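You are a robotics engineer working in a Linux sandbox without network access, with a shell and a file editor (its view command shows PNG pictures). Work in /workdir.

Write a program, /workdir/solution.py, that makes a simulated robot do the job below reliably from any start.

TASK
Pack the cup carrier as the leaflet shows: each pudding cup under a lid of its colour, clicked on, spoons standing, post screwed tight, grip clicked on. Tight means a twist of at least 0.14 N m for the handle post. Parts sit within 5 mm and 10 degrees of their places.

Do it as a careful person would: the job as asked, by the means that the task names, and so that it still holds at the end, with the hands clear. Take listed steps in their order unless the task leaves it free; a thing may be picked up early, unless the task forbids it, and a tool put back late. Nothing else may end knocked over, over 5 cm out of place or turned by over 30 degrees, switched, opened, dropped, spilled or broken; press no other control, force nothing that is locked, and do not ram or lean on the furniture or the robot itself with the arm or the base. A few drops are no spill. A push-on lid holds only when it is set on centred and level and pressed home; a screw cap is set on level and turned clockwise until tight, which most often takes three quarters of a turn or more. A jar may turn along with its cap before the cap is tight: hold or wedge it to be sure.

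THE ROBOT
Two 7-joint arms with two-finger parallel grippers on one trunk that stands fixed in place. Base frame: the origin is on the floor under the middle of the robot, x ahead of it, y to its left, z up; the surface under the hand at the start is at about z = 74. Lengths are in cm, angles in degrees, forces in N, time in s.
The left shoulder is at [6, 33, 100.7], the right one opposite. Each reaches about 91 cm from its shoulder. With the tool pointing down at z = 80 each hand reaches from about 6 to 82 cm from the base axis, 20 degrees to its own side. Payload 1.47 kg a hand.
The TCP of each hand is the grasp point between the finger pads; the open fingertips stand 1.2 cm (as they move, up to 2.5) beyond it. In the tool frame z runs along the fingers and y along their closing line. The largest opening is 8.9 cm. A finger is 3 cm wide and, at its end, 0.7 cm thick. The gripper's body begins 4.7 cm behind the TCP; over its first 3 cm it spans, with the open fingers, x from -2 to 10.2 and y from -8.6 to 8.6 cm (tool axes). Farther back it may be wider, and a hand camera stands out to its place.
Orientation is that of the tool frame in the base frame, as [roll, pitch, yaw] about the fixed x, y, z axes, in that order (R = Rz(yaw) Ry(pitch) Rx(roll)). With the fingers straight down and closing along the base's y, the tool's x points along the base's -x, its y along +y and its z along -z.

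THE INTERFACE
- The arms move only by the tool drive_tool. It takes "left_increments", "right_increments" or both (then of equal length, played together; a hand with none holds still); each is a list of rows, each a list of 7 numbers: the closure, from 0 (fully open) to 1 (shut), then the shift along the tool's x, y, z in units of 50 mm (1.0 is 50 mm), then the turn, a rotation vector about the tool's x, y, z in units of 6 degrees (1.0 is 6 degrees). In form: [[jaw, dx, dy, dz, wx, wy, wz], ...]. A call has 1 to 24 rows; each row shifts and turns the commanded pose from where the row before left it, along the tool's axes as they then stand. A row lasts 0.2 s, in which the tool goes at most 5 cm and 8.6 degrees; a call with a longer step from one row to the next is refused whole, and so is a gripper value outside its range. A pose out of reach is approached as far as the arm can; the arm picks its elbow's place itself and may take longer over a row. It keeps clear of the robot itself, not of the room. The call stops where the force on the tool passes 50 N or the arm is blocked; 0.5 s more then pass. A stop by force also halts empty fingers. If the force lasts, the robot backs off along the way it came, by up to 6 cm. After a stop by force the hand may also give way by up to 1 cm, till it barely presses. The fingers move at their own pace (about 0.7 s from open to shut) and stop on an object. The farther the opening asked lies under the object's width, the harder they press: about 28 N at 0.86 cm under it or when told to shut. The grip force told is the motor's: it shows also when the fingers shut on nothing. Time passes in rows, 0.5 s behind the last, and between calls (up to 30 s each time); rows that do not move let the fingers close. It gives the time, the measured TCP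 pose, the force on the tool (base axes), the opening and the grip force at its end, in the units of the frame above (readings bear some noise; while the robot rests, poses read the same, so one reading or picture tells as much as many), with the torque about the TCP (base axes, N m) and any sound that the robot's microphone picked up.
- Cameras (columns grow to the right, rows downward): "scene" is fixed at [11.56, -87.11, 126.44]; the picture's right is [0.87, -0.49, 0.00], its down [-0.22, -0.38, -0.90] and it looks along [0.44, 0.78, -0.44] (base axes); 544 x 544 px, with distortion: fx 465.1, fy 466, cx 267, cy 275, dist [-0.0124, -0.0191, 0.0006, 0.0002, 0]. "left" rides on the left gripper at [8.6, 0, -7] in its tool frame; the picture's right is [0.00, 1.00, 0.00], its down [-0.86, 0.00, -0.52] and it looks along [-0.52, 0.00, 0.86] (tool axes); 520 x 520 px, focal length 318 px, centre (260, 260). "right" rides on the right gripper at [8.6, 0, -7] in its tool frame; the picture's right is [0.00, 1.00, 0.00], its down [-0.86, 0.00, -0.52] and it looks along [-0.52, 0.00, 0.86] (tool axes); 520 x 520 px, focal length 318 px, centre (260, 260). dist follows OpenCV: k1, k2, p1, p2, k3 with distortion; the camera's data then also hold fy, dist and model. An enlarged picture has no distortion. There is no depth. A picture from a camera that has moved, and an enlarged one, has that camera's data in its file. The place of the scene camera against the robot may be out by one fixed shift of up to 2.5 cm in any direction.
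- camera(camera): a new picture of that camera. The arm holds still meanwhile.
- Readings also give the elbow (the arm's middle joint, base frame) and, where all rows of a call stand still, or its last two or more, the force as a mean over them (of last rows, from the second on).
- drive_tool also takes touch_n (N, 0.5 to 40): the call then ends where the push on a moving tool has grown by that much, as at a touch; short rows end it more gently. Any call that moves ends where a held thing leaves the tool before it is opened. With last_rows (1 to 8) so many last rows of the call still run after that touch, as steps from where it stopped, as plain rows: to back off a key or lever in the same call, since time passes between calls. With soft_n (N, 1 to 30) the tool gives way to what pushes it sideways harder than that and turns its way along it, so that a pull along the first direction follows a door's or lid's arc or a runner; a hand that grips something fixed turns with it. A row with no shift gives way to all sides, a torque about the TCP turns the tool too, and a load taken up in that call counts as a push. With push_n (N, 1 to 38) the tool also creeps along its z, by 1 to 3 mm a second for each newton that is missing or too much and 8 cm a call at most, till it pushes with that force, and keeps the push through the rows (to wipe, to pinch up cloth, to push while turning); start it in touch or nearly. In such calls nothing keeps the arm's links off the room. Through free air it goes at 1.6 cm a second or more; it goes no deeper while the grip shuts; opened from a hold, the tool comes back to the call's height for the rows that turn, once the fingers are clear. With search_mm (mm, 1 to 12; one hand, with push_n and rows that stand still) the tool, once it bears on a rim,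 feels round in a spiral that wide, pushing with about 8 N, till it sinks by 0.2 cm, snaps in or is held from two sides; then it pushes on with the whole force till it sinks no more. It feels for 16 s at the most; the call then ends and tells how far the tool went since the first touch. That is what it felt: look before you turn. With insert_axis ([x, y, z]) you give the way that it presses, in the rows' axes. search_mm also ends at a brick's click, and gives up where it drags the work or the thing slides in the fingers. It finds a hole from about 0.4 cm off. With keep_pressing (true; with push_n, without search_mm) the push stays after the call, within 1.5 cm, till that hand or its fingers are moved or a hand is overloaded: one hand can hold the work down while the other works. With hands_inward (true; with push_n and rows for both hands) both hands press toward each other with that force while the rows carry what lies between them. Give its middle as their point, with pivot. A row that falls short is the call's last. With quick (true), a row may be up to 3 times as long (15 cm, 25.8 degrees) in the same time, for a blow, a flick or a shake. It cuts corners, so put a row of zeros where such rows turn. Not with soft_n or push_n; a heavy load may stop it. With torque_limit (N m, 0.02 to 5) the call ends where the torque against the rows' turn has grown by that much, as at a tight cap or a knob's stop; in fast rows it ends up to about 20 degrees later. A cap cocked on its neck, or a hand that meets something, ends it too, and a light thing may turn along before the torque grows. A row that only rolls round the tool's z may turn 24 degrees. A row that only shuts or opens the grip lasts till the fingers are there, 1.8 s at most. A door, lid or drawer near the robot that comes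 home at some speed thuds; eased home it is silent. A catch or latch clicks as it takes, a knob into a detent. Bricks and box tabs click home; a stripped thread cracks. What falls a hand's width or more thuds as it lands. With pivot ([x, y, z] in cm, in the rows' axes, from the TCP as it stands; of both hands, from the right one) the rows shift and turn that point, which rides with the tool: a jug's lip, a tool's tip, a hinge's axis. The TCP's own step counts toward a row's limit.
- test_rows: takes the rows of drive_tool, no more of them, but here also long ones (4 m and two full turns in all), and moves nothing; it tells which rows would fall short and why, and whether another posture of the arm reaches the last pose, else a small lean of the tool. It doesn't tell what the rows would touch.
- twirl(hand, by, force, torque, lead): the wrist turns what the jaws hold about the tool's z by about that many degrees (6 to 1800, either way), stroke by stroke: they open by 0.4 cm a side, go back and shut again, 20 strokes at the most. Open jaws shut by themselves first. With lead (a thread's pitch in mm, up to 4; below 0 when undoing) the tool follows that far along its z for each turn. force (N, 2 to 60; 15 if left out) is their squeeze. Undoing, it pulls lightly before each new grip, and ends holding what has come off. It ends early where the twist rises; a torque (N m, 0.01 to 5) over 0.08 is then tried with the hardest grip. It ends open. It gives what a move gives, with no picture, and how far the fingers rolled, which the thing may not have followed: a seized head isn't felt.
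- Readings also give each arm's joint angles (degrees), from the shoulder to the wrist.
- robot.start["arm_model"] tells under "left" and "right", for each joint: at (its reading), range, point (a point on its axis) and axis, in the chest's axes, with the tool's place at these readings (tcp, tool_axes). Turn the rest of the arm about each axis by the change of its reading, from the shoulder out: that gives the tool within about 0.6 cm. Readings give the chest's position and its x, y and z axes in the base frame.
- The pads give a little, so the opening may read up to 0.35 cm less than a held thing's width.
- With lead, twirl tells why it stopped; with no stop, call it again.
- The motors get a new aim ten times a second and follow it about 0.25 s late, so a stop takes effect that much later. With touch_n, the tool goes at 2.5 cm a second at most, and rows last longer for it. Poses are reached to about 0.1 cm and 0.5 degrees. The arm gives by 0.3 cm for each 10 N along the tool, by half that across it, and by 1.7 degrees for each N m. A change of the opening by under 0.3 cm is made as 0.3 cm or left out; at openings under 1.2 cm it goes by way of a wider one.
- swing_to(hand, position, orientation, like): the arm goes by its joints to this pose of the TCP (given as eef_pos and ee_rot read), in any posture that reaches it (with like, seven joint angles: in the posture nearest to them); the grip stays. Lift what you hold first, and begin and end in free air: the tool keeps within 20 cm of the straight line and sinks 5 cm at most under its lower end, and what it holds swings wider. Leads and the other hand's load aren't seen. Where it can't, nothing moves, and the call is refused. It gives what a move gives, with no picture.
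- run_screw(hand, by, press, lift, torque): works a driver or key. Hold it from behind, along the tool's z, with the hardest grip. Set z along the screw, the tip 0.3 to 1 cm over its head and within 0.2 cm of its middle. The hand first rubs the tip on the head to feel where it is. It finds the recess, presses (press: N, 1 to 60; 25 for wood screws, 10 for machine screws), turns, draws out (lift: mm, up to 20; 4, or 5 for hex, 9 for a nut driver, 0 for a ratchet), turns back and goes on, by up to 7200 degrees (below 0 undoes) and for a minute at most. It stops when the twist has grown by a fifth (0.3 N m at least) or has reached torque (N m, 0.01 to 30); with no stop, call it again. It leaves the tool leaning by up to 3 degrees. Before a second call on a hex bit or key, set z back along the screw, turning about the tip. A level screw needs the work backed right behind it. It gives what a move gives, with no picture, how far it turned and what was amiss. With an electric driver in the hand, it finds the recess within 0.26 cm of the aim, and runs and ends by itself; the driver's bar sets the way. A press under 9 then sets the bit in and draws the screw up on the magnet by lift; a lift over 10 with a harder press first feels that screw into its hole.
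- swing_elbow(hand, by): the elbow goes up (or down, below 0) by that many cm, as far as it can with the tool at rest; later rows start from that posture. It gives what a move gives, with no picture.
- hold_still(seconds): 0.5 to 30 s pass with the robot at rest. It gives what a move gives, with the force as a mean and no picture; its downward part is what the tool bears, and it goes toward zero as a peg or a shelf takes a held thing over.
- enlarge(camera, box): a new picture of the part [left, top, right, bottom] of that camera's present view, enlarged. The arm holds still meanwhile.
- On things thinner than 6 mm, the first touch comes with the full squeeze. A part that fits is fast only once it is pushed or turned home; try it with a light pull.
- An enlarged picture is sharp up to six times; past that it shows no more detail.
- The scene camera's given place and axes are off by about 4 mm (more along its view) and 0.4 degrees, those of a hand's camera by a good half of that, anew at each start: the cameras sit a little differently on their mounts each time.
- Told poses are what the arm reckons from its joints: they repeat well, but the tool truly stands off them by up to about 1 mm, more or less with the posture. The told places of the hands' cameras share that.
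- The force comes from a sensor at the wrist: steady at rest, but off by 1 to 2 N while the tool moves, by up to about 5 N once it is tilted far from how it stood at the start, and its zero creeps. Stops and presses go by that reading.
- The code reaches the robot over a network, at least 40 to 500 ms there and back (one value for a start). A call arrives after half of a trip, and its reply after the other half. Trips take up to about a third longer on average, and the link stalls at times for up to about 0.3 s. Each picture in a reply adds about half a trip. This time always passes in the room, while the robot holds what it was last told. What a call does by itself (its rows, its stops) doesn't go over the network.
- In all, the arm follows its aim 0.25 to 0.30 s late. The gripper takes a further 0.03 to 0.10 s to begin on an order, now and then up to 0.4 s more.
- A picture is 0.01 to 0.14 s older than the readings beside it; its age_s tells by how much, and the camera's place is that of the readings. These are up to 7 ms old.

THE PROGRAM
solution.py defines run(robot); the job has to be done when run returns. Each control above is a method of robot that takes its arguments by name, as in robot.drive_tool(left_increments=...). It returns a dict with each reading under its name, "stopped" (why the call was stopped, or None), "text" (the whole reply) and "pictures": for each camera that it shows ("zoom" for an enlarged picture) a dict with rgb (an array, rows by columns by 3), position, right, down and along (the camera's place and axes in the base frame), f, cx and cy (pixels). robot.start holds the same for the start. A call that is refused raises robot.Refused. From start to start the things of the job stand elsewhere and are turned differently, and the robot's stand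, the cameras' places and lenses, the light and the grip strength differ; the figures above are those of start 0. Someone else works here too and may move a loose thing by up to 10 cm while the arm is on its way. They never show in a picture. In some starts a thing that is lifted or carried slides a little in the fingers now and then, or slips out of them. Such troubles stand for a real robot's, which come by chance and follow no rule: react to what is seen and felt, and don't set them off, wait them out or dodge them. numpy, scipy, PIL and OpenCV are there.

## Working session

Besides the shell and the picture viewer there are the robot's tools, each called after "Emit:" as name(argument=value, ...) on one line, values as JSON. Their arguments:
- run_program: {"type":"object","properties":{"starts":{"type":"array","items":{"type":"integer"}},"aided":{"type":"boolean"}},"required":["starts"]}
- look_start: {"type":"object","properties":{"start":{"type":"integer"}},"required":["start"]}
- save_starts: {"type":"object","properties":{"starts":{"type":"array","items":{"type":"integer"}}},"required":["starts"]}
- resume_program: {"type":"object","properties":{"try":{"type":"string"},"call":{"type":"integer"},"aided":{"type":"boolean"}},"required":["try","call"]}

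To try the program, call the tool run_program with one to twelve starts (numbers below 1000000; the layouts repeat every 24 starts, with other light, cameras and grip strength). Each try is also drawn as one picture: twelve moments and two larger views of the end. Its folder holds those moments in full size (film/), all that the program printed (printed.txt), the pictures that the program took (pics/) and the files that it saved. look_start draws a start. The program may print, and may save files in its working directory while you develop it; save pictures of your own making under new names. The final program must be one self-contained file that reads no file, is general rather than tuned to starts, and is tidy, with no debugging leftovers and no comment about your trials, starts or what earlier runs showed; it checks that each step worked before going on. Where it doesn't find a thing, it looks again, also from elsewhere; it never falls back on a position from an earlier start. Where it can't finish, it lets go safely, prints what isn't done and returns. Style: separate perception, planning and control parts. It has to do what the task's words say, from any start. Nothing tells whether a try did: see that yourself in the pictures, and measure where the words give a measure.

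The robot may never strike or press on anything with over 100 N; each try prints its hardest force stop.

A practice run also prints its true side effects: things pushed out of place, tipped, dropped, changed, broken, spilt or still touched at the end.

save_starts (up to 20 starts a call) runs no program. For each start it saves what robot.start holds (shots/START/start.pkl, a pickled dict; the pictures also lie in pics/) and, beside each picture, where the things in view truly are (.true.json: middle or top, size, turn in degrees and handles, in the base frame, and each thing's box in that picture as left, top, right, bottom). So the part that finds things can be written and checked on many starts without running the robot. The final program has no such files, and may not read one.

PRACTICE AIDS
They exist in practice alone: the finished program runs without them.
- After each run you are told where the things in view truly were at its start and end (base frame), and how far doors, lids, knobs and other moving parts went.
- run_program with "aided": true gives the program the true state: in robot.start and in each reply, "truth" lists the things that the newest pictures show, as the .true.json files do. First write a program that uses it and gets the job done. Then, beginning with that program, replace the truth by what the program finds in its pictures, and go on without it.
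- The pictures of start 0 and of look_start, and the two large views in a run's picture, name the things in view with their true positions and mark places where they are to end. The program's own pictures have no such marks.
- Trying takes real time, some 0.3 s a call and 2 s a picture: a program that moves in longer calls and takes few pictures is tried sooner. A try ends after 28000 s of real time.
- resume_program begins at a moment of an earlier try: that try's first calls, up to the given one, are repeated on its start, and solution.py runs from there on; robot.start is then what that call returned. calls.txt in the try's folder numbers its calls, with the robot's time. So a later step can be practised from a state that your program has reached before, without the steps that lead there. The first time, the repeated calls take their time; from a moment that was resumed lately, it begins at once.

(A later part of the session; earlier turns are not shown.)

Emit:
run_program(starts=[48,50,56,57,62,66,69,70], aided=true)

```text
start 48: the program ran to its end; ended at 2515 s after 1803 calls; force stops 0; side effects: none; picture: runs/025_start48/film.png
truly, at the start (base frame, cm): yellow pudding cup middle [49.9, 9.4, 78.1], turned -87.0 degrees; teal sundae spoon middle [70.0, 29.0, 81.1], turned -90.0 degrees; pink pudding cup middle [60.7, 13.2, 78.1], turned -120.0 degrees; teal sundae spoon middle [70.0, 24.7, 81.1], turned -90.0 degrees; brown pudding cup middle [44.0, 18.1, 78.1], turned -85.0 degrees; teal sundae spoon middle [70.0, 20.4, 81.1], turned -90.0 degrees; brown pudding cup middle [74.9, 30.6, 78.1], turned 15.0 degrees; teal sundae spoon middle [70.0, 16.1, 81.1], turned -90.0 degrees; yellow pudding cup middle [58.9, 24.3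, 78.1], turned 56.0 degrees; teal sundae spoon middle [70.0, 11.8, 81.1], turned -90.0 degrees; pink pudding cup middle [45.0, -4.3, 78.1], turned 88.0 degrees; teal sundae spoon middle [70.0, 7.5, 81.1], turned -90.0 degrees; yellow cup lid middle [58.5, -26.5, 76.4], turned -90.0 degrees; pink cup lid middle [44.4, -35.7, 76.4], turned -67.0 degrees; brown cup lid middle [76.3, -42.4, 76.4], turned 27.0 degrees; brown cup lid middle [56.6, -48.6, 76.1], turned -178.0 degrees
truly, at the end (base frame, cm): yellow pudding cup middle [56.6, 0.1, 78.9], turned -90.0 degrees; teal sundae spoon middle [70.0, 29.0, 81.1], turned -90.0 degrees; pink pudding cup middle [65.6, -15.9, 78.9], turned -89.0 degrees; teal sundae spoon middle [70.0, 24.7, 81.1], turned -90.0 degrees; brown pudding cup middle [65.6, 0.1, 78.9], turned -91.0 degrees; teal sundae spoon middle [70.0, 20.4, 81.1], turned -90.0 degrees; brown pudding cup middle [56.6, -15.9, 78.9], turned -88.0 degrees; teal sundae spoon middle [70.0, 16.1, 81.1], turned -90.0 degrees; yellow pudding cup middle [65.6, -8.0, 78.9], turned -93.0 degrees; teal sundae spoon middle [70.0, 11.8, 81.1], turned -90.0 degrees; pink pudding cup middle [56.5, -8.1, 78.9], turned -91.0 degrees; teal sundae spoon middle [70.0, 7.5, 81.1], turned -90.0 degrees; yellow cup lid middle [51.5, 13.8, 76.4], turned -100.0 degrees; pink cup lid middle [65.6, -15.9, 81.6], turned -66.0 degrees; brown cup lid middle [65.6, 0.1, 81.6], turned 57.0 degrees; brown cup lid middle [56.6, -15.9, 81.6], turned -43.0 degrees
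Stopped: too much went wrong. Not done: yellow lid at (4.5, 0.0); spoon at (7.29, -4.0); spoon at (0.0, -12.2); spoon at (-7.29, -4.0); spoon at (7.29, 4.0); spoon at (-7.29, 4.0); spoon at (0.0, 12.2

start 50: the program ran to its end; ended at 2728 s after 1947 calls; force stops 0; side effects: none; picture: runs/025_start50/film.png
truly, at the start (base frame, cm): yellow pudding cup middle [46.6, 36.8, 78.1], turned -78.0 degrees; teal sundae spoon middle [70.0, 39.0, 81.1], turned -90.0 degrees; pink pudding cup middle [61.0, 25.9, 78.1], turned 93.0 degrees; teal sundae spoon middle [70.0, 34.7, 81.1], turned -90.0 degrees; brown pudding cup middle [75.0, 39.2, 78.1], turned 4.0 degrees; teal sundae spoon middle [70.0, 30.4, 81.1], turned -90.0 degrees; brown pudding cup middle [46.2, 12.3, 78.1], turned 70.0 degrees; teal sundae spoon middle [70.0, 26.1, 81.1], turned -90.0 degrees; yellow pudding cup middle [61.8, 40.9, 78.1], turned 26.0 degrees; teal sundae spoon middle [70.0, 21.8, 81.1], turned -90.0 degrees; pink pudding cup middle [49.9, 26.2, 78.1], turned 77.0 degrees; teal sundae spoon middle [70.0, 17.5, 81.1], turned -90.0 degrees; yellow cup lid middle [62.3, -16.6, 76.4], turned -91.0 degrees; pink cup lid middle [44.3, -21.1, 76.4], turned 139.0 degrees; brown cup lid middle [58.0, -38.8, 76.1], turned -155.0 degrees; brown cup lid middle [70.5, -28.1, 76.4], turned -165.0 degrees
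truly, at the end (base frame, cm): yellow pudding cup middle [56.6, 10.0, 78.9], turned -92.0 degrees; teal sundae spoon middle [70.0, 39.0, 81.1], turned -90.0 degrees; pink pudding cup middle [56.5, 2.0, 78.9], turned -89.0 degrees; teal sundae spoon middle [70.0, 34.7, 81.1], turned -90.0 degrees; brown pudding cup middle [56.6, -6.1, 78.9], turned -90.0 degrees; teal sundae spoon middle [70.0, 30.4, 81.1], turned -90.0 degrees; brown pudding cup middle [65.5, 10.0, 78.9], turned -89.0 degrees; teal sundae spoon middle [70.0, 26.1, 81.1], turned -90.0 degrees; yellow pudding cup middle [65.6, 2.1, 78.9], turned -89.0 degrees; teal sundae spoon middle [70.0, 21.8, 81.1], turned -90.0 degrees; pink pudding cup middle [65.4, -6.0, 78.9], turned -89.0 degrees; teal sundae spoon middle [70.0, 17.5, 81.1], turned -90.0 degrees; yellow cup lid middle [56.6, 10.0, 81.6], turned -90.0 degrees; pink cup lid middle [56.5, 2.0, 81.6], turned 164.0 degrees; brown cup lid middle [65.5, 10.0, 81.6], turned -81.0 degrees; brown cup lid middle [56.6, -6.1, 81.6], turned -162.0 degrees
Stopped: too much went wrong. Not done: yellow lid at (4.5, 0.0); spoon at (7.29, -4.0); spoon at (0.0, -12.2); spoon at (-7.29, -4.0); spoon at (7.29, 4.0); spoon at (-7.29, 4.0); spoon at (0.0, 12.2

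start 56: the program ran to its end; ended at 1861 s after 1553 calls; force stops 0; side effects: none; picture: runs/025_start56/film.png
truly, at the start (base frame, cm): yellow pudding cup middle [51.9, -8.6, 78.1], turned -169.0 degrees; teal sundae spoon middle [75.0, 29.0, 81.1], turned -90.0 degrees; pink pudding cup middle [70.2, 26.9, 78.1], turned 95.0 degrees; teal sundae spoon middle [75.0, 24.7, 81.1], turned -90.0 degrees; brown pudding cup middle [54.0, 27.5, 78.1], turned -90.0 degrees; teal sundae spoon middle [75.0, 20.4, 81.1], turned -90.0 degrees; brown pudding cup middle [65.0, 19.9, 78.1], turned 85.0 degrees; teal sundae spoon middle [75.0, 16.1, 81.1], turned -90.0 degrees; yellow pudding cup middle [63.5, 27.5, 78.1], turned -90.0 degrees; teal sundae spoon middle [75.0, 11.8, 81.1], turned -90.0 degrees; pink pudding cup middle [51.9, 13.2, 78.1], turned -10.0 degrees; teal sundae spoon middle [75.0, 7.5, 81.1], turned -90.0 degrees; yellow cup lid middle [78.3, -34.4, 76.4], turned -110.0 degrees; pink cup lid middle [47.7, -36.3, 76.1], turned 84.0 degrees; brown cup lid middle [62.0, -43.0, 76.4], turned 0.0 degrees; brown cup lid middle [65.2, -31.7, 76.4], turned -172.0 degrees
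truly, at the end (base frame, cm): yellow pudding cup middle [61.5, -0.1, 78.9], turned -93.0 degrees; teal sundae spoon middle [75.0, 29.0, 81.1], turned -90.0 degrees; pink pudding cup middle [61.6, -8.0, 78.9], turned -90.0 degrees; teal sundae spoon middle [75.0, 24.7, 81.1], turned -90.0 degrees; brown pudding cup middle [61.6, -16.0, 78.9], turned -90.0 degrees; teal sundae spoon middle [75.0, 20.4, 81.1], turned -90.0 degrees; brown pudding cup middle [70.6, -0.1, 78.9], turned -84.0 degrees; teal sundae spoon middle [75.0, 16.1, 81.1], turned -90.0 degrees; yellow pudding cup middle [70.4, -8.0, 78.9], turned -94.0 degrees; teal sundae spoon middle [75.0, 11.8, 81.1], turned -90.0 degrees; pink pudding cup middle [70.6, -16.0, 78.9], turned -89.0 degrees; teal sundae spoon middle [75.0, 7.5, 81.1], turned -90.0 degrees; yellow cup lid middle [61.5, -0.1, 81.6], turned -170.0 degrees; pink cup lid middle [47.6, -36.3, 76.0], turned 84.0 degrees; brown cup lid middle [57.3, 13.4, 76.4], turned 150.0 degrees; brown cup lid middle [61.6, -16.0, 81.6], turned -173.0 degrees
Stopped: too much went wrong. Not done: brown lid at (4.5, 8.0); pink lid at (-4.5, 0.0); spoon at (7.29, -4.0); spoon at (0.0, -12.2); spoon at (-7.29, -4.0); spoon at (7.29, 4.0); spoon at (-7.29, 4

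start 57: the program ran to its end; ended at 2106 s after 1622 calls; force stops 0; side effects: none; picture: runs/025_start57/film.png
truly, at the start (base frame, cm): yellow pudding cup middle [49.6, 19.3, 78.1], turned -17.0 degrees; teal sundae spoon middle [75.0, 29.0, 81.1], turned -90.0 degrees; pink pudding cup middle [63.5, 10.5, 78.1], turned -90.0 degrees; teal sundae spoon middle [75.0, 24.7, 81.1], turned -90.0 degrees; brown pudding cup middle [51.3, 30.5, 78.1], turned 37.0 degrees; teal sundae spoon middle [75.0, 20.4, 81.1], turned -90.0 degrees; brown pudding cup middle [53.3, 11.2, 78.1], turned 150.0 degrees; teal sundae spoon middle [75.0, 16.1, 81.1], turned -90.0 degrees; yellow pudding cup middle [60.8, 28.8, 78.1], turned 170.0 degrees; teal sundae spoon middle [75.0, 11.8, 81.1], turned -90.0 degrees; pink pudding cup middle [50.9, -1.3, 78.1], turned -140.0 degrees; teal sundae spoon middle [75.0, 7.5, 81.1], turned -90.0 degrees; yellow cup lid middle [53.1, -25.4, 76.4], turned -178.0 degrees; pink cup lid middle [54.0, -35.2, 76.4], turned -90.0 degrees; brown cup lid middle [63.5, -43.9, 76.4], turned -90.0 degrees; brown cup lid middle [52.0, -46.6, 76.4], turned -91.0 degrees
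truly, at the end (base frame, cm): yellow pudding cup middle [70.4, -8.1, 78.9], turned -89.0 degrees; teal sundae spoon middle [75.0, 29.0, 81.1], turned -90.0 degrees; pink pudding cup middle [61.4, -8.0, 78.9], turned -89.0 degrees; teal sundae spoon middle [75.0, 24.7, 81.1], turned -90.0 degrees; brown pudding cup middle [70.6, 0.0, 78.9], turned -92.0 degrees; teal sundae spoon middle [75.0, 20.4, 81.1], turned -90.0 degrees; brown pudding cup middle [61.4, -16.0, 78.9], turned -84.0 degrees; teal sundae spoon middle [75.0, 16.1, 81.1], turned -90.0 degrees; yellow pudding cup middle [61.5, 0.0, 78.9], turned -93.0 degrees; teal sundae spoon middle [75.0, 11.8, 81.1], turned -90.0 degrees; pink pudding cup middle [70.4, -16.0, 78.9], turned -93.0 degrees; teal sundae spoon middle [75.0, 7.5, 81.1], turned -90.0 degrees; yellow cup lid middle [61.5, 0.0, 81.6], turned -121.0 degrees; pink cup lid middle [70.4, -16.0, 81.6], turned -90.0 degrees; brown cup lid middle [63.5, 10.7, 76.4], turned -49.0 degrees; brown cup lid middle [61.4, -16.0, 81.6], turned -89.0 degrees
Stopped: too much went wrong. Not done: brown lid at (4.5, 8.0); spoon at (7.29, -4.0); spoon at (0.0, -12.2); spoon at (-7.29, -4.0); spoon at (7.29, 4.0); spoon at (-7.29, 4.0); spoon at (0.0, 12.2)

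start 62: the program ran to its end; ended at 1516 s after 1031 calls; force stops 0; side effects: none; picture: runs/025_start62/film.png
truly, at the start (base frame, cm): yellow pudding cup middle [40.2, -13.8, 78.1], turned 63.0 degrees; teal sundae spoon middle [65.0, 24.0, 81.1], turned -90.0 degrees; pink pudding cup middle [38.7, 14.4, 78.1], turned 70.0 degrees; teal sundae spoon middle [65.0, 19.7, 81.1], turned -90.0 degrees; brown pudding cup middle [42.1, 26.2, 78.1], turned 176.0 degrees; teal sundae spoon middle [65.0, 15.4, 81.1], turned -90.0 degrees; brown pudding cup middle [50.8, 13.1, 78.1], turned -98.0 degrees; teal sundae spoon middle [65.0, 11.1, 81.1], turned -90.0 degrees; yellow pudding cup middle [56.4, 25.5, 78.1], turned 140.0 degrees; teal sundae spoon middle [65.0, 6.8, 81.1], turned -90.0 degrees; pink pudding cup middle [70.5, 20.1, 78.1], turned -121.0 degrees; teal sundae spoon middle [65.0, 2.5, 81.1], turned -90.0 degrees; yellow cup lid middle [53.5, -31.5, 76.4], turned -90.0 degrees; pink cup lid middle [64.2, -41.1, 76.4], turned -130.0 degrees; brown cup lid middle [53.5, -48.9, 76.4], turned -90.0 degrees; brown cup lid middle [41.0, -47.0, 76.4], turned -122.0 degrees
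truly, at the end (base frame, cm): yellow pudding cup middle [51.5, -5.0, 78.9], turned -84.0 degrees; teal sundae spoon middle [48.7, -9.0, 81.9], turned -90.0 degrees; pink pudding cup middle [60.6, -21.0, 78.9], turned -86.0 degrees; teal sundae spoon middle [63.3, -9.0, 81.9], turned -89.0 degrees; brown pudding cup middle [60.5, -4.9, 78.9], turned -90.0 degrees; teal sundae spoon middle [48.8, -17.0, 81.9], turned -89.0 degrees; brown pudding cup middle [51.5, -21.0, 78.9], turned -92.0 degrees; teal sundae spoon middle [56.1, -25.2, 81.9], turned -90.0 degrees; yellow pudding cup middle [60.5, -13.0, 78.9], turned -92.0 degrees; teal sundae spoon middle [63.4, -16.9, 81.9], turned -90.0 degrees; pink pudding cup middle [51.5, -13.0, 78.9], turned -89.0 degrees; teal sundae spoon middle [56.0, -0.8, 81.9], turned -89.0 degrees; yellow cup lid middle [51.5, -5.0, 81.6], turned -56.0 degrees; pink cup lid middle [60.6, -21.0, 81.6], turned -136.0 degrees; brown cup lid middle [60.5, -4.9, 81.6], turned -59.0 degrees; brown cup lid middle [51.5, -21.0, 81.6], turned -77.0 degrees
The carrier is packed.
While withdrawing: there is no way there for the right hand.

start 66: the program ran to its end; ended at 1730 s after 1230 calls; force stops 0; side effects: none; picture: runs/025_start66/film.png
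truly, at the start (base frame, cm): yellow pudding cup middle [49.0, 14.0, 78.1], turned -90.0 degrees; teal sundae spoon middle [70.0, 24.0, 81.1], turned -90.0 degrees; pink pudding cup middle [58.5, 5.5, 78.1], turned -90.0 degrees; teal sundae spoon middle [70.0, 19.7, 81.1], turned -90.0 degrees; brown pudding cup middle [46.0, 23.4, 78.1], turned -36.0 degrees; teal sundae spoon middle [70.0, 15.4, 81.1], turned -90.0 degrees; brown pudding cup middle [63.5, 14.2, 78.1], turned 65.0 degrees; teal sundae spoon middle [70.0, 11.1, 81.1], turned -90.0 degrees; yellow pudding cup middle [57.9, 26.7, 78.1], turned -57.0 degrees; teal sundae spoon middle [70.0, 6.8, 81.1], turned -90.0 degrees; pink pudding cup middle [47.1, -2.2, 78.1], turned 120.0 degrees; teal sundae spoon middle [70.0, 2.5, 81.1], turned -90.0 degrees; yellow cup lid middle [46.3, -49.6, 76.4], turned -169.0 degrees; pink cup lid middle [47.0, -18.7, 76.4], turned 151.0 degrees; brown cup lid middle [59.7, -51.0, 76.4], turned -33.0 degrees; brown cup lid middle [52.1, -41.5, 76.4], turned -76.0 degrees
truly, at the end (base frame, cm): yellow pudding cup middle [56.4, -5.1, 78.9], turned -85.0 degrees; teal sundae spoon middle [61.0, -0.8, 81.9], turned -90.0 degrees; pink pudding cup middle [56.6, -13.1, 78.9], turned -92.0 degrees; teal sundae spoon middle [53.8, -9.1, 81.9], turned -90.0 degrees; brown pudding cup middle [56.5, -20.9, 78.9], turned -87.0 degrees; teal sundae spoon middle [68.3, -9.1, 81.9], turned -89.0 degrees; brown pudding cup middle [65.6, -5.0, 78.9], turned -91.0 degrees; teal sundae spoon middle [53.7, -17.1, 81.9], turned -89.0 degrees; yellow pudding cup middle [60.7, 9.2, 78.1], turned -118.0 degrees; teal sundae spoon middle [61.0, -25.3, 81.9], turned -90.0 degrees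; pink pudding cup middle [65.5, -20.9, 78.9], turned -90.0 degrees; teal sundae spoon middle [68.3, -17.0, 81.9], turned -90.0 degrees; yellow cup lid middle [56.4, -5.1, 81.6], turned -139.0 degrees; pink cup lid middle [56.6, -13.1, 81.6], turned 180.0 degrees; brown cup lid middle [65.6, -5.0, 81.6], turned 27.0 degrees; brown cup lid middle [56.5, -20.9, 81.6], turned -75.0 degrees
The carrier is packed.

start 69: the program ran to its end; ended at 1240 s after 898 calls; force stops 0; side effects: none; picture: runs/025_start69/film.png
truly, at the start (base frame, cm): yellow pudding cup middle [56.0, 28.1, 78.1], turned -173.0 degrees; teal sundae spoon middle [70.0, 34.0, 81.1], turned -90.0 degrees; pink pudding cup middle [75.6, 23.6, 78.1], turned 108.0 degrees; teal sundae spoon middle [70.0, 29.7, 81.1], turned -90.0 degrees; brown pudding cup middle [55.2, 35.2, 78.1], turned 99.0 degrees; teal sundae spoon middle [70.0, 25.4, 81.1], turned -90.0 degrees; brown pudding cup middle [56.9, 19.2, 78.1], turned -23.0 degrees; teal sundae spoon middle [70.0, 21.1, 81.1], turned -90.0 degrees; yellow pudding cup middle [47.5, 3.2, 78.1], turned -72.0 degrees; teal sundae spoon middle [70.0, 16.8, 81.1], turned -90.0 degrees; pink pudding cup middle [46.7, 14.1, 78.1], turned -143.0 degrees; teal sundae spoon middle [70.0, 12.5, 81.1], turned -90.0 degrees; yellow cup lid middle [47.7, -5.1, 76.4], turned 84.0 degrees; pink cup lid middle [54.4, -31.3, 76.4], turned 156.0 degrees; brown cup lid middle [74.4, -29.2, 76.4], turned 100.0 degrees; brown cup lid middle [67.2, -43.7, 76.1], turned 74.0 degrees
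truly, at the end (base frame, cm): yellow pudding cup middle [65.6, -2.9, 78.9], turned -91.0 degrees; teal sundae spoon middle [70.0, 34.0, 81.1], turned -90.0 degrees; pink pudding cup middle [65.6, -10.9, 78.9], turned -92.0 degrees; teal sundae spoon middle [70.0, 29.7, 81.1], turned -90.0 degrees; brown pudding cup middle [56.6, -11.0, 78.9], turned -91.0 degrees; teal sundae spoon middle [70.0, 25.4, 81.1], turned -90.0 degrees; brown pudding cup middle [65.5, 5.0, 78.9], turned -91.0 degrees; teal sundae spoon middle [70.0, 21.1, 81.1], turned -90.0 degrees; yellow pudding cup middle [56.5, 4.9, 78.9], turned -92.0 degrees; teal sundae spoon middle [70.0, 16.8, 81.1], turned -90.0 degrees; pink pudding cup middle [56.6, -3.1, 78.9], turned -92.0 degrees; teal sundae spoon middle [70.0, 12.5, 81.1], turned -90.0 degrees; yellow cup lid middle [56.5, 4.9, 81.6], turned 84.0 degrees; pink cup lid middle [65.6, -10.9, 81.6], turned 153.0 degrees; brown cup lid middle [56.6, -11.0, 81.6], turned 100.0 degrees; brown cup lid middle [67.2, -43.7, 76.1], turned 75.0 degrees
Stopped: too much went wrong. Not done: brown lid at (4.5, 8.0); spoon at (7.29, -4.0); spoon at (0.0, -12.2); spoon at (-7.29, -4.0); spoon at (7.29, 4.0); spoon at (-7.29, 4.0); spoon at (0.0, 12.2)

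start 70: the program ran to its end; ended at 1406 s after 957 calls; force stops 0; side effects: none; picture: runs/025_start70/film.png
truly, at the start (base frame, cm): yellow pudding cup middle [44.8, -9.2, 78.1], turned -81.0 degrees; teal sundae spoon middle [70.0, 19.0, 81.1], turned -90.0 degrees; pink pudding cup middle [60.7, 0.9, 78.1], turned -124.0 degrees; teal sundae spoon middle [70.0, 14.7, 81.1], turned -90.0 degrees; brown pudding cup middle [63.8, 19.1, 78.1], turned 40.0 degrees; teal sundae spoon middle [70.0, 10.4, 81.1], turned -90.0 degrees; brown pudding cup middle [46.9, -18.0, 78.1], turned 64.0 degrees; teal sundae spoon middle [70.0, 6.1, 81.1], turned -90.0 degrees; yellow pudding cup middle [47.0, 10.1, 78.1], turned 121.0 degrees; teal sundae spoon middle [70.0, 1.8, 81.1], turned -90.0 degrees; pink pudding cup middle [49.0, 0.5, 78.1], turned -90.0 degrees; teal sundae spoon middle [70.0, -2.5, 81.1], turned -90.0 degrees; yellow cup lid middle [58.5, -36.5, 76.4], turned -90.0 degrees; pink cup lid middle [49.0, -45.2, 76.4], turned -90.0 degrees; brown cup lid middle [74.6, -55.0, 76.4], turned -115.0 degrees; brown cup lid middle [45.1, -56.3, 76.3], turned 15.0 degrees
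truly, at the end (base frame, cm): yellow pudding cup middle [65.4, -18.0, 78.9], turned -94.0 degrees; teal sundae spoon middle [70.0, 19.0, 81.1], turned -90.0 degrees; pink pudding cup middle [52.4, 13.6, 78.1], turned -92.0 degrees; teal sundae spoon middle [70.0, 14.7, 81.1], turned -90.0 degrees; brown pudding cup middle [54.1, 3.3, 78.1], turned -88.0 degrees; teal sundae spoon middle [70.0, 10.4, 81.1], turned -90.0 degrees; brown pudding cup middle [65.4, -10.0, 78.9], turned -87.0 degrees; teal sundae spoon middle [70.0, 6.1, 81.1], turned -90.0 degrees; yellow pudding cup middle [56.4, -10.0, 78.9], turned -88.0 degrees; teal sundae spoon middle [70.0, 1.8, 81.1], turned -90.0 degrees; pink pudding cup middle [56.0, -38.6, 78.1], turned -107.0 degrees; teal sundae spoon middle [70.0, -2.5, 81.1], turned -90.0 degrees; yellow cup lid middle [60.6, -21.4, 77.2], turned -101.0 degrees; pink cup lid middle [52.4, 13.6, 80.8], turned -94.0 degrees; brown cup lid middle [54.1, 3.3, 80.8], turned 65.0 degrees; brown cup lid middle [45.1, -56.4, 76.3], turned 14.0 degrees
Stopped: too much went wrong. Not done: brown lid at (4.5, 8.0); yellow lid at (4.5, 0.0); yellow lid at (-4.5, 8.0); spoon at (7.29, -4.0); spoon at (0.0, -12.2); spoon at (-7.29, -4.0); spoon at (7.
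```

```bash
cd /workdir; for k in 48 50 56 57 69; do echo "== $k"; awk '/DROP/{f=1} f' runs/025_start$k/log.txt | grep -E "PRINT|CRASH|DROP|SURVEY|PLAN none" | grep -v "on purpose" | cut -c1-200 | head -9; done
```

```text
== 48
 354 DROP yellow lid [ 57.4 -19.1  84.5]
 407 SURVEY [4, 4, 6, 1, 1] seated 6 4s pink lid[ 67.  -48.5  76.2] t35 y176 s0.99 LYING; brown lid[ 56.6 -48.6  76.2] t35 y-80 s0.99 LYING; grip[ 60.6 -39.6  77.1] t3 y68 s0.67 LYING; yellow lid[ 59.
 468 PRINT Looking again: the yellow lid does not go down into its place.
 518 SURVEY [4, 4, 6, 1, 1] seated 6 4s pink lid[ 67.  -48.5  76.2] t35 y176 s0.99 LYING; brown lid[ 56.6 -48.6  76.2] t35 y-80 s0.99 LYING; grip[ 60.6 -39.6  77.1] t3 y68 s0.67 LYING; yellow lid[52.5
 543 PRINT Looking again: the brown lid is not where it was.
 592 SURVEY [3, 3, 6, 1, 1] seated 6 3s pink lid[ 67.  -48.5  76.2] t35 y176 s0.99 LYING; grip[ 60.6 -39.6  77.1] t3 y68 s0.67 LYING; yellow lid[52.5 13.7 76.9] t4 y-169 s0.95 LYING; brown lid[ 56.6 -
 642 DROP yellow lid [57.3  5.3 85. ]
 689 SURVEY [1, 1, 6, 1, 1] seated 6 4s grip[ 60.6 -39.6  77.1] t3 y68 s0.67 LYING; yellow lid[58.   7.6 77.3] t12 y0 s0.97 LYING
 754 PRINT Looking again: the yellow lid does not go down into its place.
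== 50
 509 DROP pink lid [53.9 -1.1 86.5]
 557 SURVEY [4, 4, 6, 1, 1] seated 6 4s brown lid[ 57.9 -38.8  76.2] t32 y-6 s0.96 LYING; grip[ 69.9 -36.7  77.2] t5 y-1 s0.67 LYING; pink lid[53.9 -0.9 81. ] t35 y-125 s0.98 LYING
 610 PRINT Looking again: the yellow lid slipped from the fingers.
 660 SURVEY [2, 2, 6, 1, 1] seated 6 4s brown lid[ 57.9 -38.8  76.2] t32 y-6 s0.96 LYING; grip[ 69.9 -36.7  77.2] t5 y-1 s0.67 LYING; yellow lid[45.6 -0.1 77. ] t1 y-101 s0.98 LYING
 670 DROP brown lid [ 58.8 -15.2  87.2]
 714 SURVEY [2, 2, 6, 1, 1] seated 6 2s grip[ 69.9 -36.7  77.2] t5 y-1 s0.67 LYING; yellow lid[45.6 -0.1 77. ] t1 y-101 s0.98 LYING
 792 PRINT Looking again: the yellow lid does not go down into its place.
 845 SURVEY [1, 1, 6, 1, 1] seated 6 4s grip[ 69.9 -36.7  77.2] t5 y-1 s0.67 LYING; yellow lid[ 52.1 -20.5  77.1] t2 y-0 s0.99 LYING
 871 PRINT Looking again: the right arm fell short.
== 56
 213 DROP pink cup [68.1 20.9 83.6]
 253 SURVEY [6, 6, 6, 1, 1] seated 3 2s pink lid[ 47.7 -36.3  76. ] t31 y-0 s1.00 LYING; yellow lid[ 47.8 -22.6  76.1] t34 y180 s0.99 LYING; grip[ 54.9 -30.2  77.1] t3 y-177 s0.78 LYING
 343 DROP brown lid [ 60.4 -20.1  85.1]
 394 SURVEY [6, 6, 6, 1, 1] seated 6 4s pink lid[ 47.7 -36.3  76. ] t31 y-0 s1.00 LYING; yellow lid[ 47.8 -22.6  76.1] t34 y180 s0.99 LYING; grip[ 54.9 -30.2  77.1] t3 y-177 s0.78 LYING; brown lid[ 59
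 524 PRINT Looking again: the brown lid does not go down into its place.
 576 SURVEY [3, 3, 6, 1, 1] seated 6 4s pink lid[ 47.7 -36.3  76. ] t31 y-0 s1.00 LYING; yellow lid[ 47.8 -22.6  76.1] t34 y180 s0.99 LYING; grip[ 54.9 -30.2  77.1] t3 y-177 s0.78 LYING; brown lid[58.
 670 PRINT Looking again: the brown lid does not go down into its place.
 672 DROP brown lid [70.  -0.3 86.4]
 720 SURVEY [2, 2, 6, 1, 1] seated 6 4s pink lid[ 47.7 -36.3  76. ] t31 y-0 s1.00 LYING; grip[ 54.9 -30.2  77.1] t3 y-177 s0.78 LYING; brown lid[70.  -1.3 82.8] t2 y90 s0.94 LYING
== 57
 273 DROP brown cup [54.7 22.8 79.3]
 313 SURVEY [6, 6, 6, 1, 1] seated 5 2s grip[ 70.2 -39.5  77.2] t1 y24 s0.69 LYING
 383 DROP brown lid [ 63.8 -39.5  86.6]
 434 SURVEY [5, 5, 6, 1, 1] seated 6 4s grip[ 70.2 -39.5  77.2] t1 y24 s0.69 LYING; brown lid[ 63.8 -39.5  77.3] t19 y0 s0.95 LYING
 501 DROP yellow lid [ 55.1 -18.4  84.7]
 559 SURVEY [3, 3, 6, 1, 1] seated 6 6s grip[ 70.2 -39.5  77.2] t1 y24 s0.69 LYING; yellow lid[ 55.1 -18.4  77. ] t11 y-58 s0.95 LYING; brown lid[ 63.5 -43.1  77.1] t4 y11 s0.96 LYING
 625 PRINT Looking again: the right arm fell short.
 679 SURVEY [1, 1, 6, 1, 1] seated 6 4s grip[ 70.2 -39.5  77.2] t1 y24 s0.69 LYING; brown lid[57.8 13.2 77. ] t2 y-22 s0.95 LYING
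 692 PRINT Looking again: the left arm fell short.
== 69
```

```bash
cd /workdir; grep -hE "lid.*LYING.*err" runs/025_start{48,50,56,57,70}/log.txt | grep track | cut -c1-150 | awk 'NR%3==1' | head -24; tail -30 runs/025_start69/log.txt | cut -c1-220 | head -8; grep -E "PRINT|DROP" runs/025_start69/log.txt | head -3
```

```text
 410   track yellow lid[ 59.5 -24.3  77. ] t2 y-0 s0.91 LYING moved [ 0.02  0.06 -0.  ]   [err [0.01 0.03 0.62] tilt 180 yawerr 103]
 636   track yellow lid[52.3 13.6 76.9] t4 y-169 s0.83 LYING moved [-0.16 -0.09  0.  ]   [err [-0.09 -0.15  0.52] tilt 180 yawerr -65]
 926   track yellow lid[52.3 13.5 76.9] t1 y79 s1.00 LYING moved [-0.19 -0.09  0.  ]   [err [-0.16 -0.09  0.52] tilt 180 yawerr -156]
1269   track yellow lid[52.3 13.5 76.9] t2 y102 s1.00 LYING moved [-0.19 -0.09  0.  ]   [err [-0.13 -0.12  0.54] tilt 180 yawerr -100]
1625   track yellow lid[52.4 13.4 76.9] t1 y68 s1.00 LYING moved [-0.15 -0.09  0.  ]   [err [-0.04 -0.08  0.53] tilt 180 yawerr -171]
 664   track brown lid[ 57.9 -38.9  76.2] t32 y-6 s0.41 LYING moved [ 0.01 -0.04 -0.  ]   [err [-0.12 -0.06  0.06] tilt 30 yawerr 58]
 723   track brown lid[70.  -1.4 82.8] t2 y90 s0.83 LYING moved [-0.01 -0.08 -0.  ]   [err [-0.09 -0.09  0.59] tilt 180 yawerr 50]
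1042   track brown lid[56.4 13.5 77. ] t3 y23 s0.97 LYING moved [-0.02  0.01  0.  ]   [err [-0.12  0.01  0.59] tilt 180 yawerr 30]
1364   track brown lid[57.2 13.9 77. ] t3 y0 s0.92 LYING moved [-0.07 -0.01 -0.  ]   [err [-0.18  0.06  0.58] tilt 180 yawerr -136]
 608   track brown lid[ 63.6 -43.1  77.1] t4 y11 s0.56 LYING moved [ 0.14 -0.09 -0.  ]   [err [ 0.23 -0.05  0.66] tilt 180 yawerr -156]
 851   track brown lid[56.7 12.8 77. ] t1 y34 s0.91 LYING moved [ 0.01 -0.03 -0.  ]   [err [ 0.02 -0.05  0.61] tilt 180 yawerr -171]
1197   track brown lid[57.4 13.2 77. ] t1 y-22 s0.98 LYING moved [ 0.08 -0.05 -0.  ]   [err [ 0.12 -0.05  0.59] tilt 180 yawerr 156]
1495   track brown lid[57.6 13.8 77. ] t2 y91 s0.98 LYING moved [ 0.02 -0.09  0.  ]   [err [ 0.1  -0.06  0.61] tilt 180 yawerr -75]
 607   track yellow lid[ 60.4 -22.2  77.6] t12 y31 s0.42 LYING moved [-0.18  0.22  0.  ]   [err [-0.32  0.03  0.4 ] tilt 180 yawerr 41]
 733 PLAN brown lid[ 67.2 -43.6  76.2] t32 y-100 s0.97 LYING right w5.5/7.2 c0.0 h-89 l26 -> brown lid at (4.5, 8.0) h41 l-6 1s clock 1013
 737   track brown lid[ 67.3 -43.7  76.2] t32 y-101 s0.30 LYING moved [ 0.03 -0.06 -0.  ] FAILED  [err [0.07 0.01 0.05] tilt 31 yawerr 94]
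 737   forget brown lid[ 67.3 -43.7  76.2] t32 y-101 s0.30 LYING
 737 PRINT Looking again: the brown lid is not where it was.
 775   carrier [61.02 -2.88 75.48] y0.1 s0.79 n2416
 784   forget brown lid[ 67.3 -43.6  76.1] t32 y0 s1.00 LYING
 784 SURVEY [1, 1, 6, 1, 1] seated 6 3s grip[ 65.5 -30.9  77.1] t0 y164 s0.83; brown lid[ 67.2 -43.6  76.1] t32 y-60 s0.98 LYING
 784 PLAN brown lid[ 67.2 -43.6  76.1] t32 y-60 s0.98 LYING right w5.5/7.2 c0.0 h-89 l20 -> brown lid at (4.5, 8.0) h46 l-12 0s clock 1080
 374 PRINT Looking again: the brown lid is not where it was.
 427 PRINT Looking again: the brown lid is not where it was.
 478 PRINT Looking again: the brown lid is not where it was.
```

```bash
cd /workdir; for k in 62 66 70; do echo "== $k"; awk '/DROP/{f=1} f' runs/025_start$k/log.txt | grep -E "PRINT|CRASH|DROP|SURVEY|PLAN none|PLAN.*(stop|slide)" | grep -v "on purpose" | sed -E 's/[a-z]* ?lid\[[^]]*\] t3[0-9] y[-0-9]* s[0-9.]* LYING;?//g; s/grip\[[^]]*\] t[0-9] y[-0-9]* s[0-9.]* LYING;?//' | cut -c1-150 | head -24; done
```

```text
== 62
 405 DROP spoon [ 63.9 -10.2  86.6]
 455 SURVEY [0, 0, 6, 1, 1] seated 6 4s  spoon[ 63.8 -10.5  77. ] t90 y162 s0.75 LYING
 455 PLAN spoon[ 63.8 -10.5  77. ] t90 y162 s0.75 LYING right w0.8/3.2 c2.0 h-16 l0 -> stop [55. 16. 76.] t90 h74 l0 1s clock 655
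 463 PRINT Looking again: the fingers did not get round the spoon.
 513 SURVEY [0, 0, 6, 1, 1] seated 6 3s  spoon[ 63.4 -10.3  76.9] t92 y148 s0.90 LYING
 513 PLAN spoon[ 63.4 -10.3  76.9] t92 y148 s0.90 LYING right w0.8/3.2 c2.0 h164 l2 -> stop [58. 10. 76.] t90 h164 l0 1s clock 728
 521 PRINT Looking again: the fingers did not get round the spoon.
 572 SURVEY [0, 0, 6, 1, 1] seated 6 3s  spoon[ 63.3 -10.4  77. ] t89 y-32 s0.94 LYING
 572 PLAN spoon[ 63.3 -10.4  77. ] t89 y-32 s0.94 LYING right w0.8/3.2 c2.0 h-19 l1 -> stop [55. 16. 76.] t90 h71 l0 2s clock 801
 581 DROP spoon [67.  -8.4 87.1]
 634 SURVEY [0, 0, 6, 1, 1] seated 6 3s  spoon[ 67.4 -11.6  76.2] t88 y101 s0.99 LYING
 634 PLAN slide spoon[ 67.4 -11.6  76.2] t88 y101 s0.99 LYING right [ 3.  -5.2  0. ] 2s
 690 SURVEY [0, 0, 6, 1, 1] seated 6 3s  spoon[ 69.1 -13.9  76. ] t91 y-95 s0.99 LYING
 796 PLAN slide spoon[ 69.1 -13.9  76. ] t91 y-95 s0.99 LYING right [1.5 2.6 0. ] 3s
 851 SURVEY [0, 0, 6, 1, 1] seated 11 4s  spoon[ 70.4 -11.4  76.1] t91 y-68 s0.99 LYING
 933 DROP grip [ 59.9 -41.4  92.7]
 986 SURVEY [0, 0, 6, 1, 1] seated 13 14s grip[ 60.6 -41.1  77.1] t0 y36 s0.61
1029 PRINT The carrier is packed.
1031 PRINT While withdrawing: there is no way there for the right hand.
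== 66
 278 DROP yellow cup [63.4 -3.6 86.6]
 324 SURVEY [6, 6, 6, 1, 1] seated 5 4s grip[ 80.2 -50.5  75.3] t87 y21 s0.67 LYING; yellow cup[54.6  2.3 78.6] t168 y-125 s0.98 LYING
 324 PLAN yellow cup[54.6  2.3 78.6] t168 y-125 s0.98 LYING left w4.2/6.0 c1.5 h-91 l-6 -> stop [61.  9. 81.] t180 h-91 l6 2s clock 435
 345 PLAN yellow cup[60.6  9.2 78.2] t180 y131 s0.98 LYING left w4.2/6.0 c1.5 h-131 l0 -> stop [61.  9. 81.] t180 h-101 l0 306s clock 462
 362 PLAN yellow cup[60.8  9.1 78.2] t180 y-175 s1.00 LYING left w4.2/6.0 c1.5 h-101 l0 -> stop [61.  9. 81.] t180 h-101 l0 459s clock 508
 381 PLAN yellow cup[60.7  9.2 78.2] t180 y-82 s1.00 LYING left w4.2/6.0 c1.5 h-56 l0 -> stop [61.  9. 81.] t179 h-56 l1 526s clock 552
 400 PLAN yellow cup[60.6  9.  78.2] t179 y-56 s0.98 LYING left w4.2/6.0 c1.5 h-56 l1 -> stop [61.  9. 81.] t180 h-56 l0 4s clock 598
 418 PLAN none 1s
 418 PRINT Looking again: no way is seen to bring the next cup to its seat.
 458 SURVEY [6, 6, 6, 1, 1] seated 5 2s grip[ 80.2 -50.5  75.3] t87 y21 s0.67 LYING; yellow cup[60.7  9.1 78.2] t180 y72 s0.99 LYING
 458 PLAN none 1s
 458 PRINT ABANDON yellow cup at (4.5, 0.0)
 458 PRINT Looking again: no way is seen to bring the next cup to its seat.
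 496 SURVEY [6, 6, 6, 1, 1] seated 5 2s grip[ 80.2 -50.5  75.3] t87 y21 s0.67 LYING; yellow cup[60.7  9.1 78.2] t180 y72 s0.99 LYING
 722 DROP spoon [64.4  8.8 81.9]
 773 SURVEY [1, 1, 6, 1, 1] seated 10 4s grip[ 80.2 -50.5  75.3] t87 y21 s0.67 LYING; yellow cup[60.7  9.1 78.2] t180 y72 s0.99 LYING; spoon[68.4  9.9
 773 PLAN spoon[68.4  9.9 76. ] t90 y152 s0.96 LYING left w0.8/3.2 c1.5 h-24 l0 -> stop [49. 22. 76.] t90 h-24 l0 1s clock 1020
 792 PLAN spoon[53.7 20.1 76. ] t90 y152 s1.00 LYING left w0.8/3.2 c1.5 h-24 l-0 -> stop [70. 24. 76.] t0 h-86 l-90 1s clock 1040
 801 DROP spoon [55.8 24.9 78.9]
 851 SURVEY [1, 1, 6, 1, 1] seated 10 3s grip[ 80.2 -50.5  75.3] t87 y21 s0.67 LYING; yellow cup[60.7  9.1 78.2] t180 y72 s0.99 LYING; spoon[59.9 19.2
 851 PLAN spoon[59.9 19.2 76. ] t89 y132 s0.95 LYING left w0.8/3.2 c2.0 h-59 l11 -> stop [70. 20. 76.] t0 h-72 l-78 1s clock 1103
 904 DROP post [ 68.3 -28.8  86.7]
 946 SURVEY [1, 1, 6, 1, 1] seated 11 5s grip[ 80.2 -50.5  75.3] t87 y21 s0.67 LYING; yellow cup[60.7  9.1 78.2] t180 y72 s0.99 LYING
 969 PLAN grip[ 80.2 -50.5  75.3] t87 y21 s0.67 LYING right w7.6/8.9 c1.3 h20 l-15 -> stop [51. 16. 77.] t90 h50 l-12 1s clock 1363
== 70
 265 DROP brown lid [ 54.8 -22.4  84.6]
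 318 SURVEY [6, 6, 6, 1, 1] seated 6 4s  brown lid[ 45.  -56.3  76.2] t16 y-14 s0.88 LYING; grip[ 69.  -61.6  75.3] t88 y-60 s0.58 LYING; 
 402 DROP yellow lid [ 61.7 -24.1  85.4]
 453 SURVEY [4, 4, 6, 1, 1] seated 6 4s  brown lid[ 45.  -56.3  76.2] t16 y-14 s0.88 LYING; grip[ 69.  -61.6  75.3] t88 y-60 s0.58 LYING; yellow lid[ 
 453 PLAN brown cup[ 56.2 -26.1  79.1] t0 y-4 s0.88 right w5.5/7.2 c0.0 h60 l0 -> stop [54.  3. 75.] t0 h64 l0 126s clock 631
 470 PLAN pink cup[ 56.4 -18.1  79.1] t0 y2 s0.99 right w5.5/7.2 c0.0 h0 l0 -> stop [52. 14. 75.] t0 h-2 l0 95s clock 681
 490 PLAN slide yellow lid[ 60.8 -22.9  77.6] t12 y-2 s0.87 LYING right [0. 3. 0.] 12s
 543 SURVEY [4, 4, 6, 1, 1] seated 4 4s  brown lid[ 45.  -56.3  76.2] t16 y-14 s0.88 LYING; grip[ 69.  -61.6  75.3] t88 y-60 s0.58 LYING; yellow lid[ 
 543 PLAN pink lid[ 65.5 -25.9  81.4] t0 y15 s0.99 right w5.5/7.2 c0.0 h-30 l0 -> stop [ 57. -39.  75.] t0 h-45 l0 48s clock 808
 562 PRINT Looking again: the pink lid did not stay where it was put.
 600 SURVEY [3, 3, 6, 1, 1] seated 3 2s  brown lid[ 45.  -56.3  76.2] t16 y-14 s0.88 LYING; grip[ 69.  -61.6  75.3] t88 y-60 s0.58 LYING; yellow lid[ 
 600 PLAN yellow lid[ 60.6 -22.4  77.6] t12 y31 s0.88 LYING right w5.5/6.0 c3.1 h10 l9 -> stop [ 64. -46.  75.] t0 h-23 l6 14s clock 896
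 612 PRINT Looking again: the fingers did not get round the yellow lid.
 659 SURVEY [3, 3, 6, 1, 1] seated 3 4s  brown lid[ 45.  -56.3  76.2] t16 y-14 s0.88 LYING; grip[ 69.  -61.6  75.3] t88 y-60 s0.58 LYING; yellow lid[ 
 659 PLAN yellow lid[ 60.5 -21.4  77.6] t4 y44 s0.89 LYING left w5.5/6.0 c3.1 h-0 l-38 -> stop [61. 18. 75.] t0 h-74 l-42 10s clock 979
 670 PRINT Looking again: the fingers did not get round the yellow lid.
 717 SURVEY [3, 3, 6, 1, 1] seated 3 4s  brown lid[ 45.  -56.3  76.2] t16 y-14 s0.88 LYING; grip[ 69.  -61.6  75.3] t88 y-60 s0.58 LYING; yellow lid[ 
 717 PLAN none 13s
 717 PRINT Looking again: no way is seen to bring the next cup to its seat.
 757 SURVEY [3, 3, 6, 1, 1] seated 3 2s  brown lid[ 45.  -56.3  76.2] t16 y-14 s0.88 LYING; grip[ 69.  -61.6  75.3] t88 y-60 s0.58 LYING; yellow lid[ 
 757 PLAN none 13s
 757 PRINT ABANDON pink cup at (4.5, -8.0)
 757 PRINT Looking again: no way is seen to bring the next cup to its seat.
 797 SURVEY [3, 3, 6, 1, 1] seated 3 2s  brown lid[ 45.  -56.3  76.2] t16 y-14 s0.88 LYING; grip[ 69.  -61.6  75.3] t88 y-60 s0.58 LYING; yellow lid[ 
```

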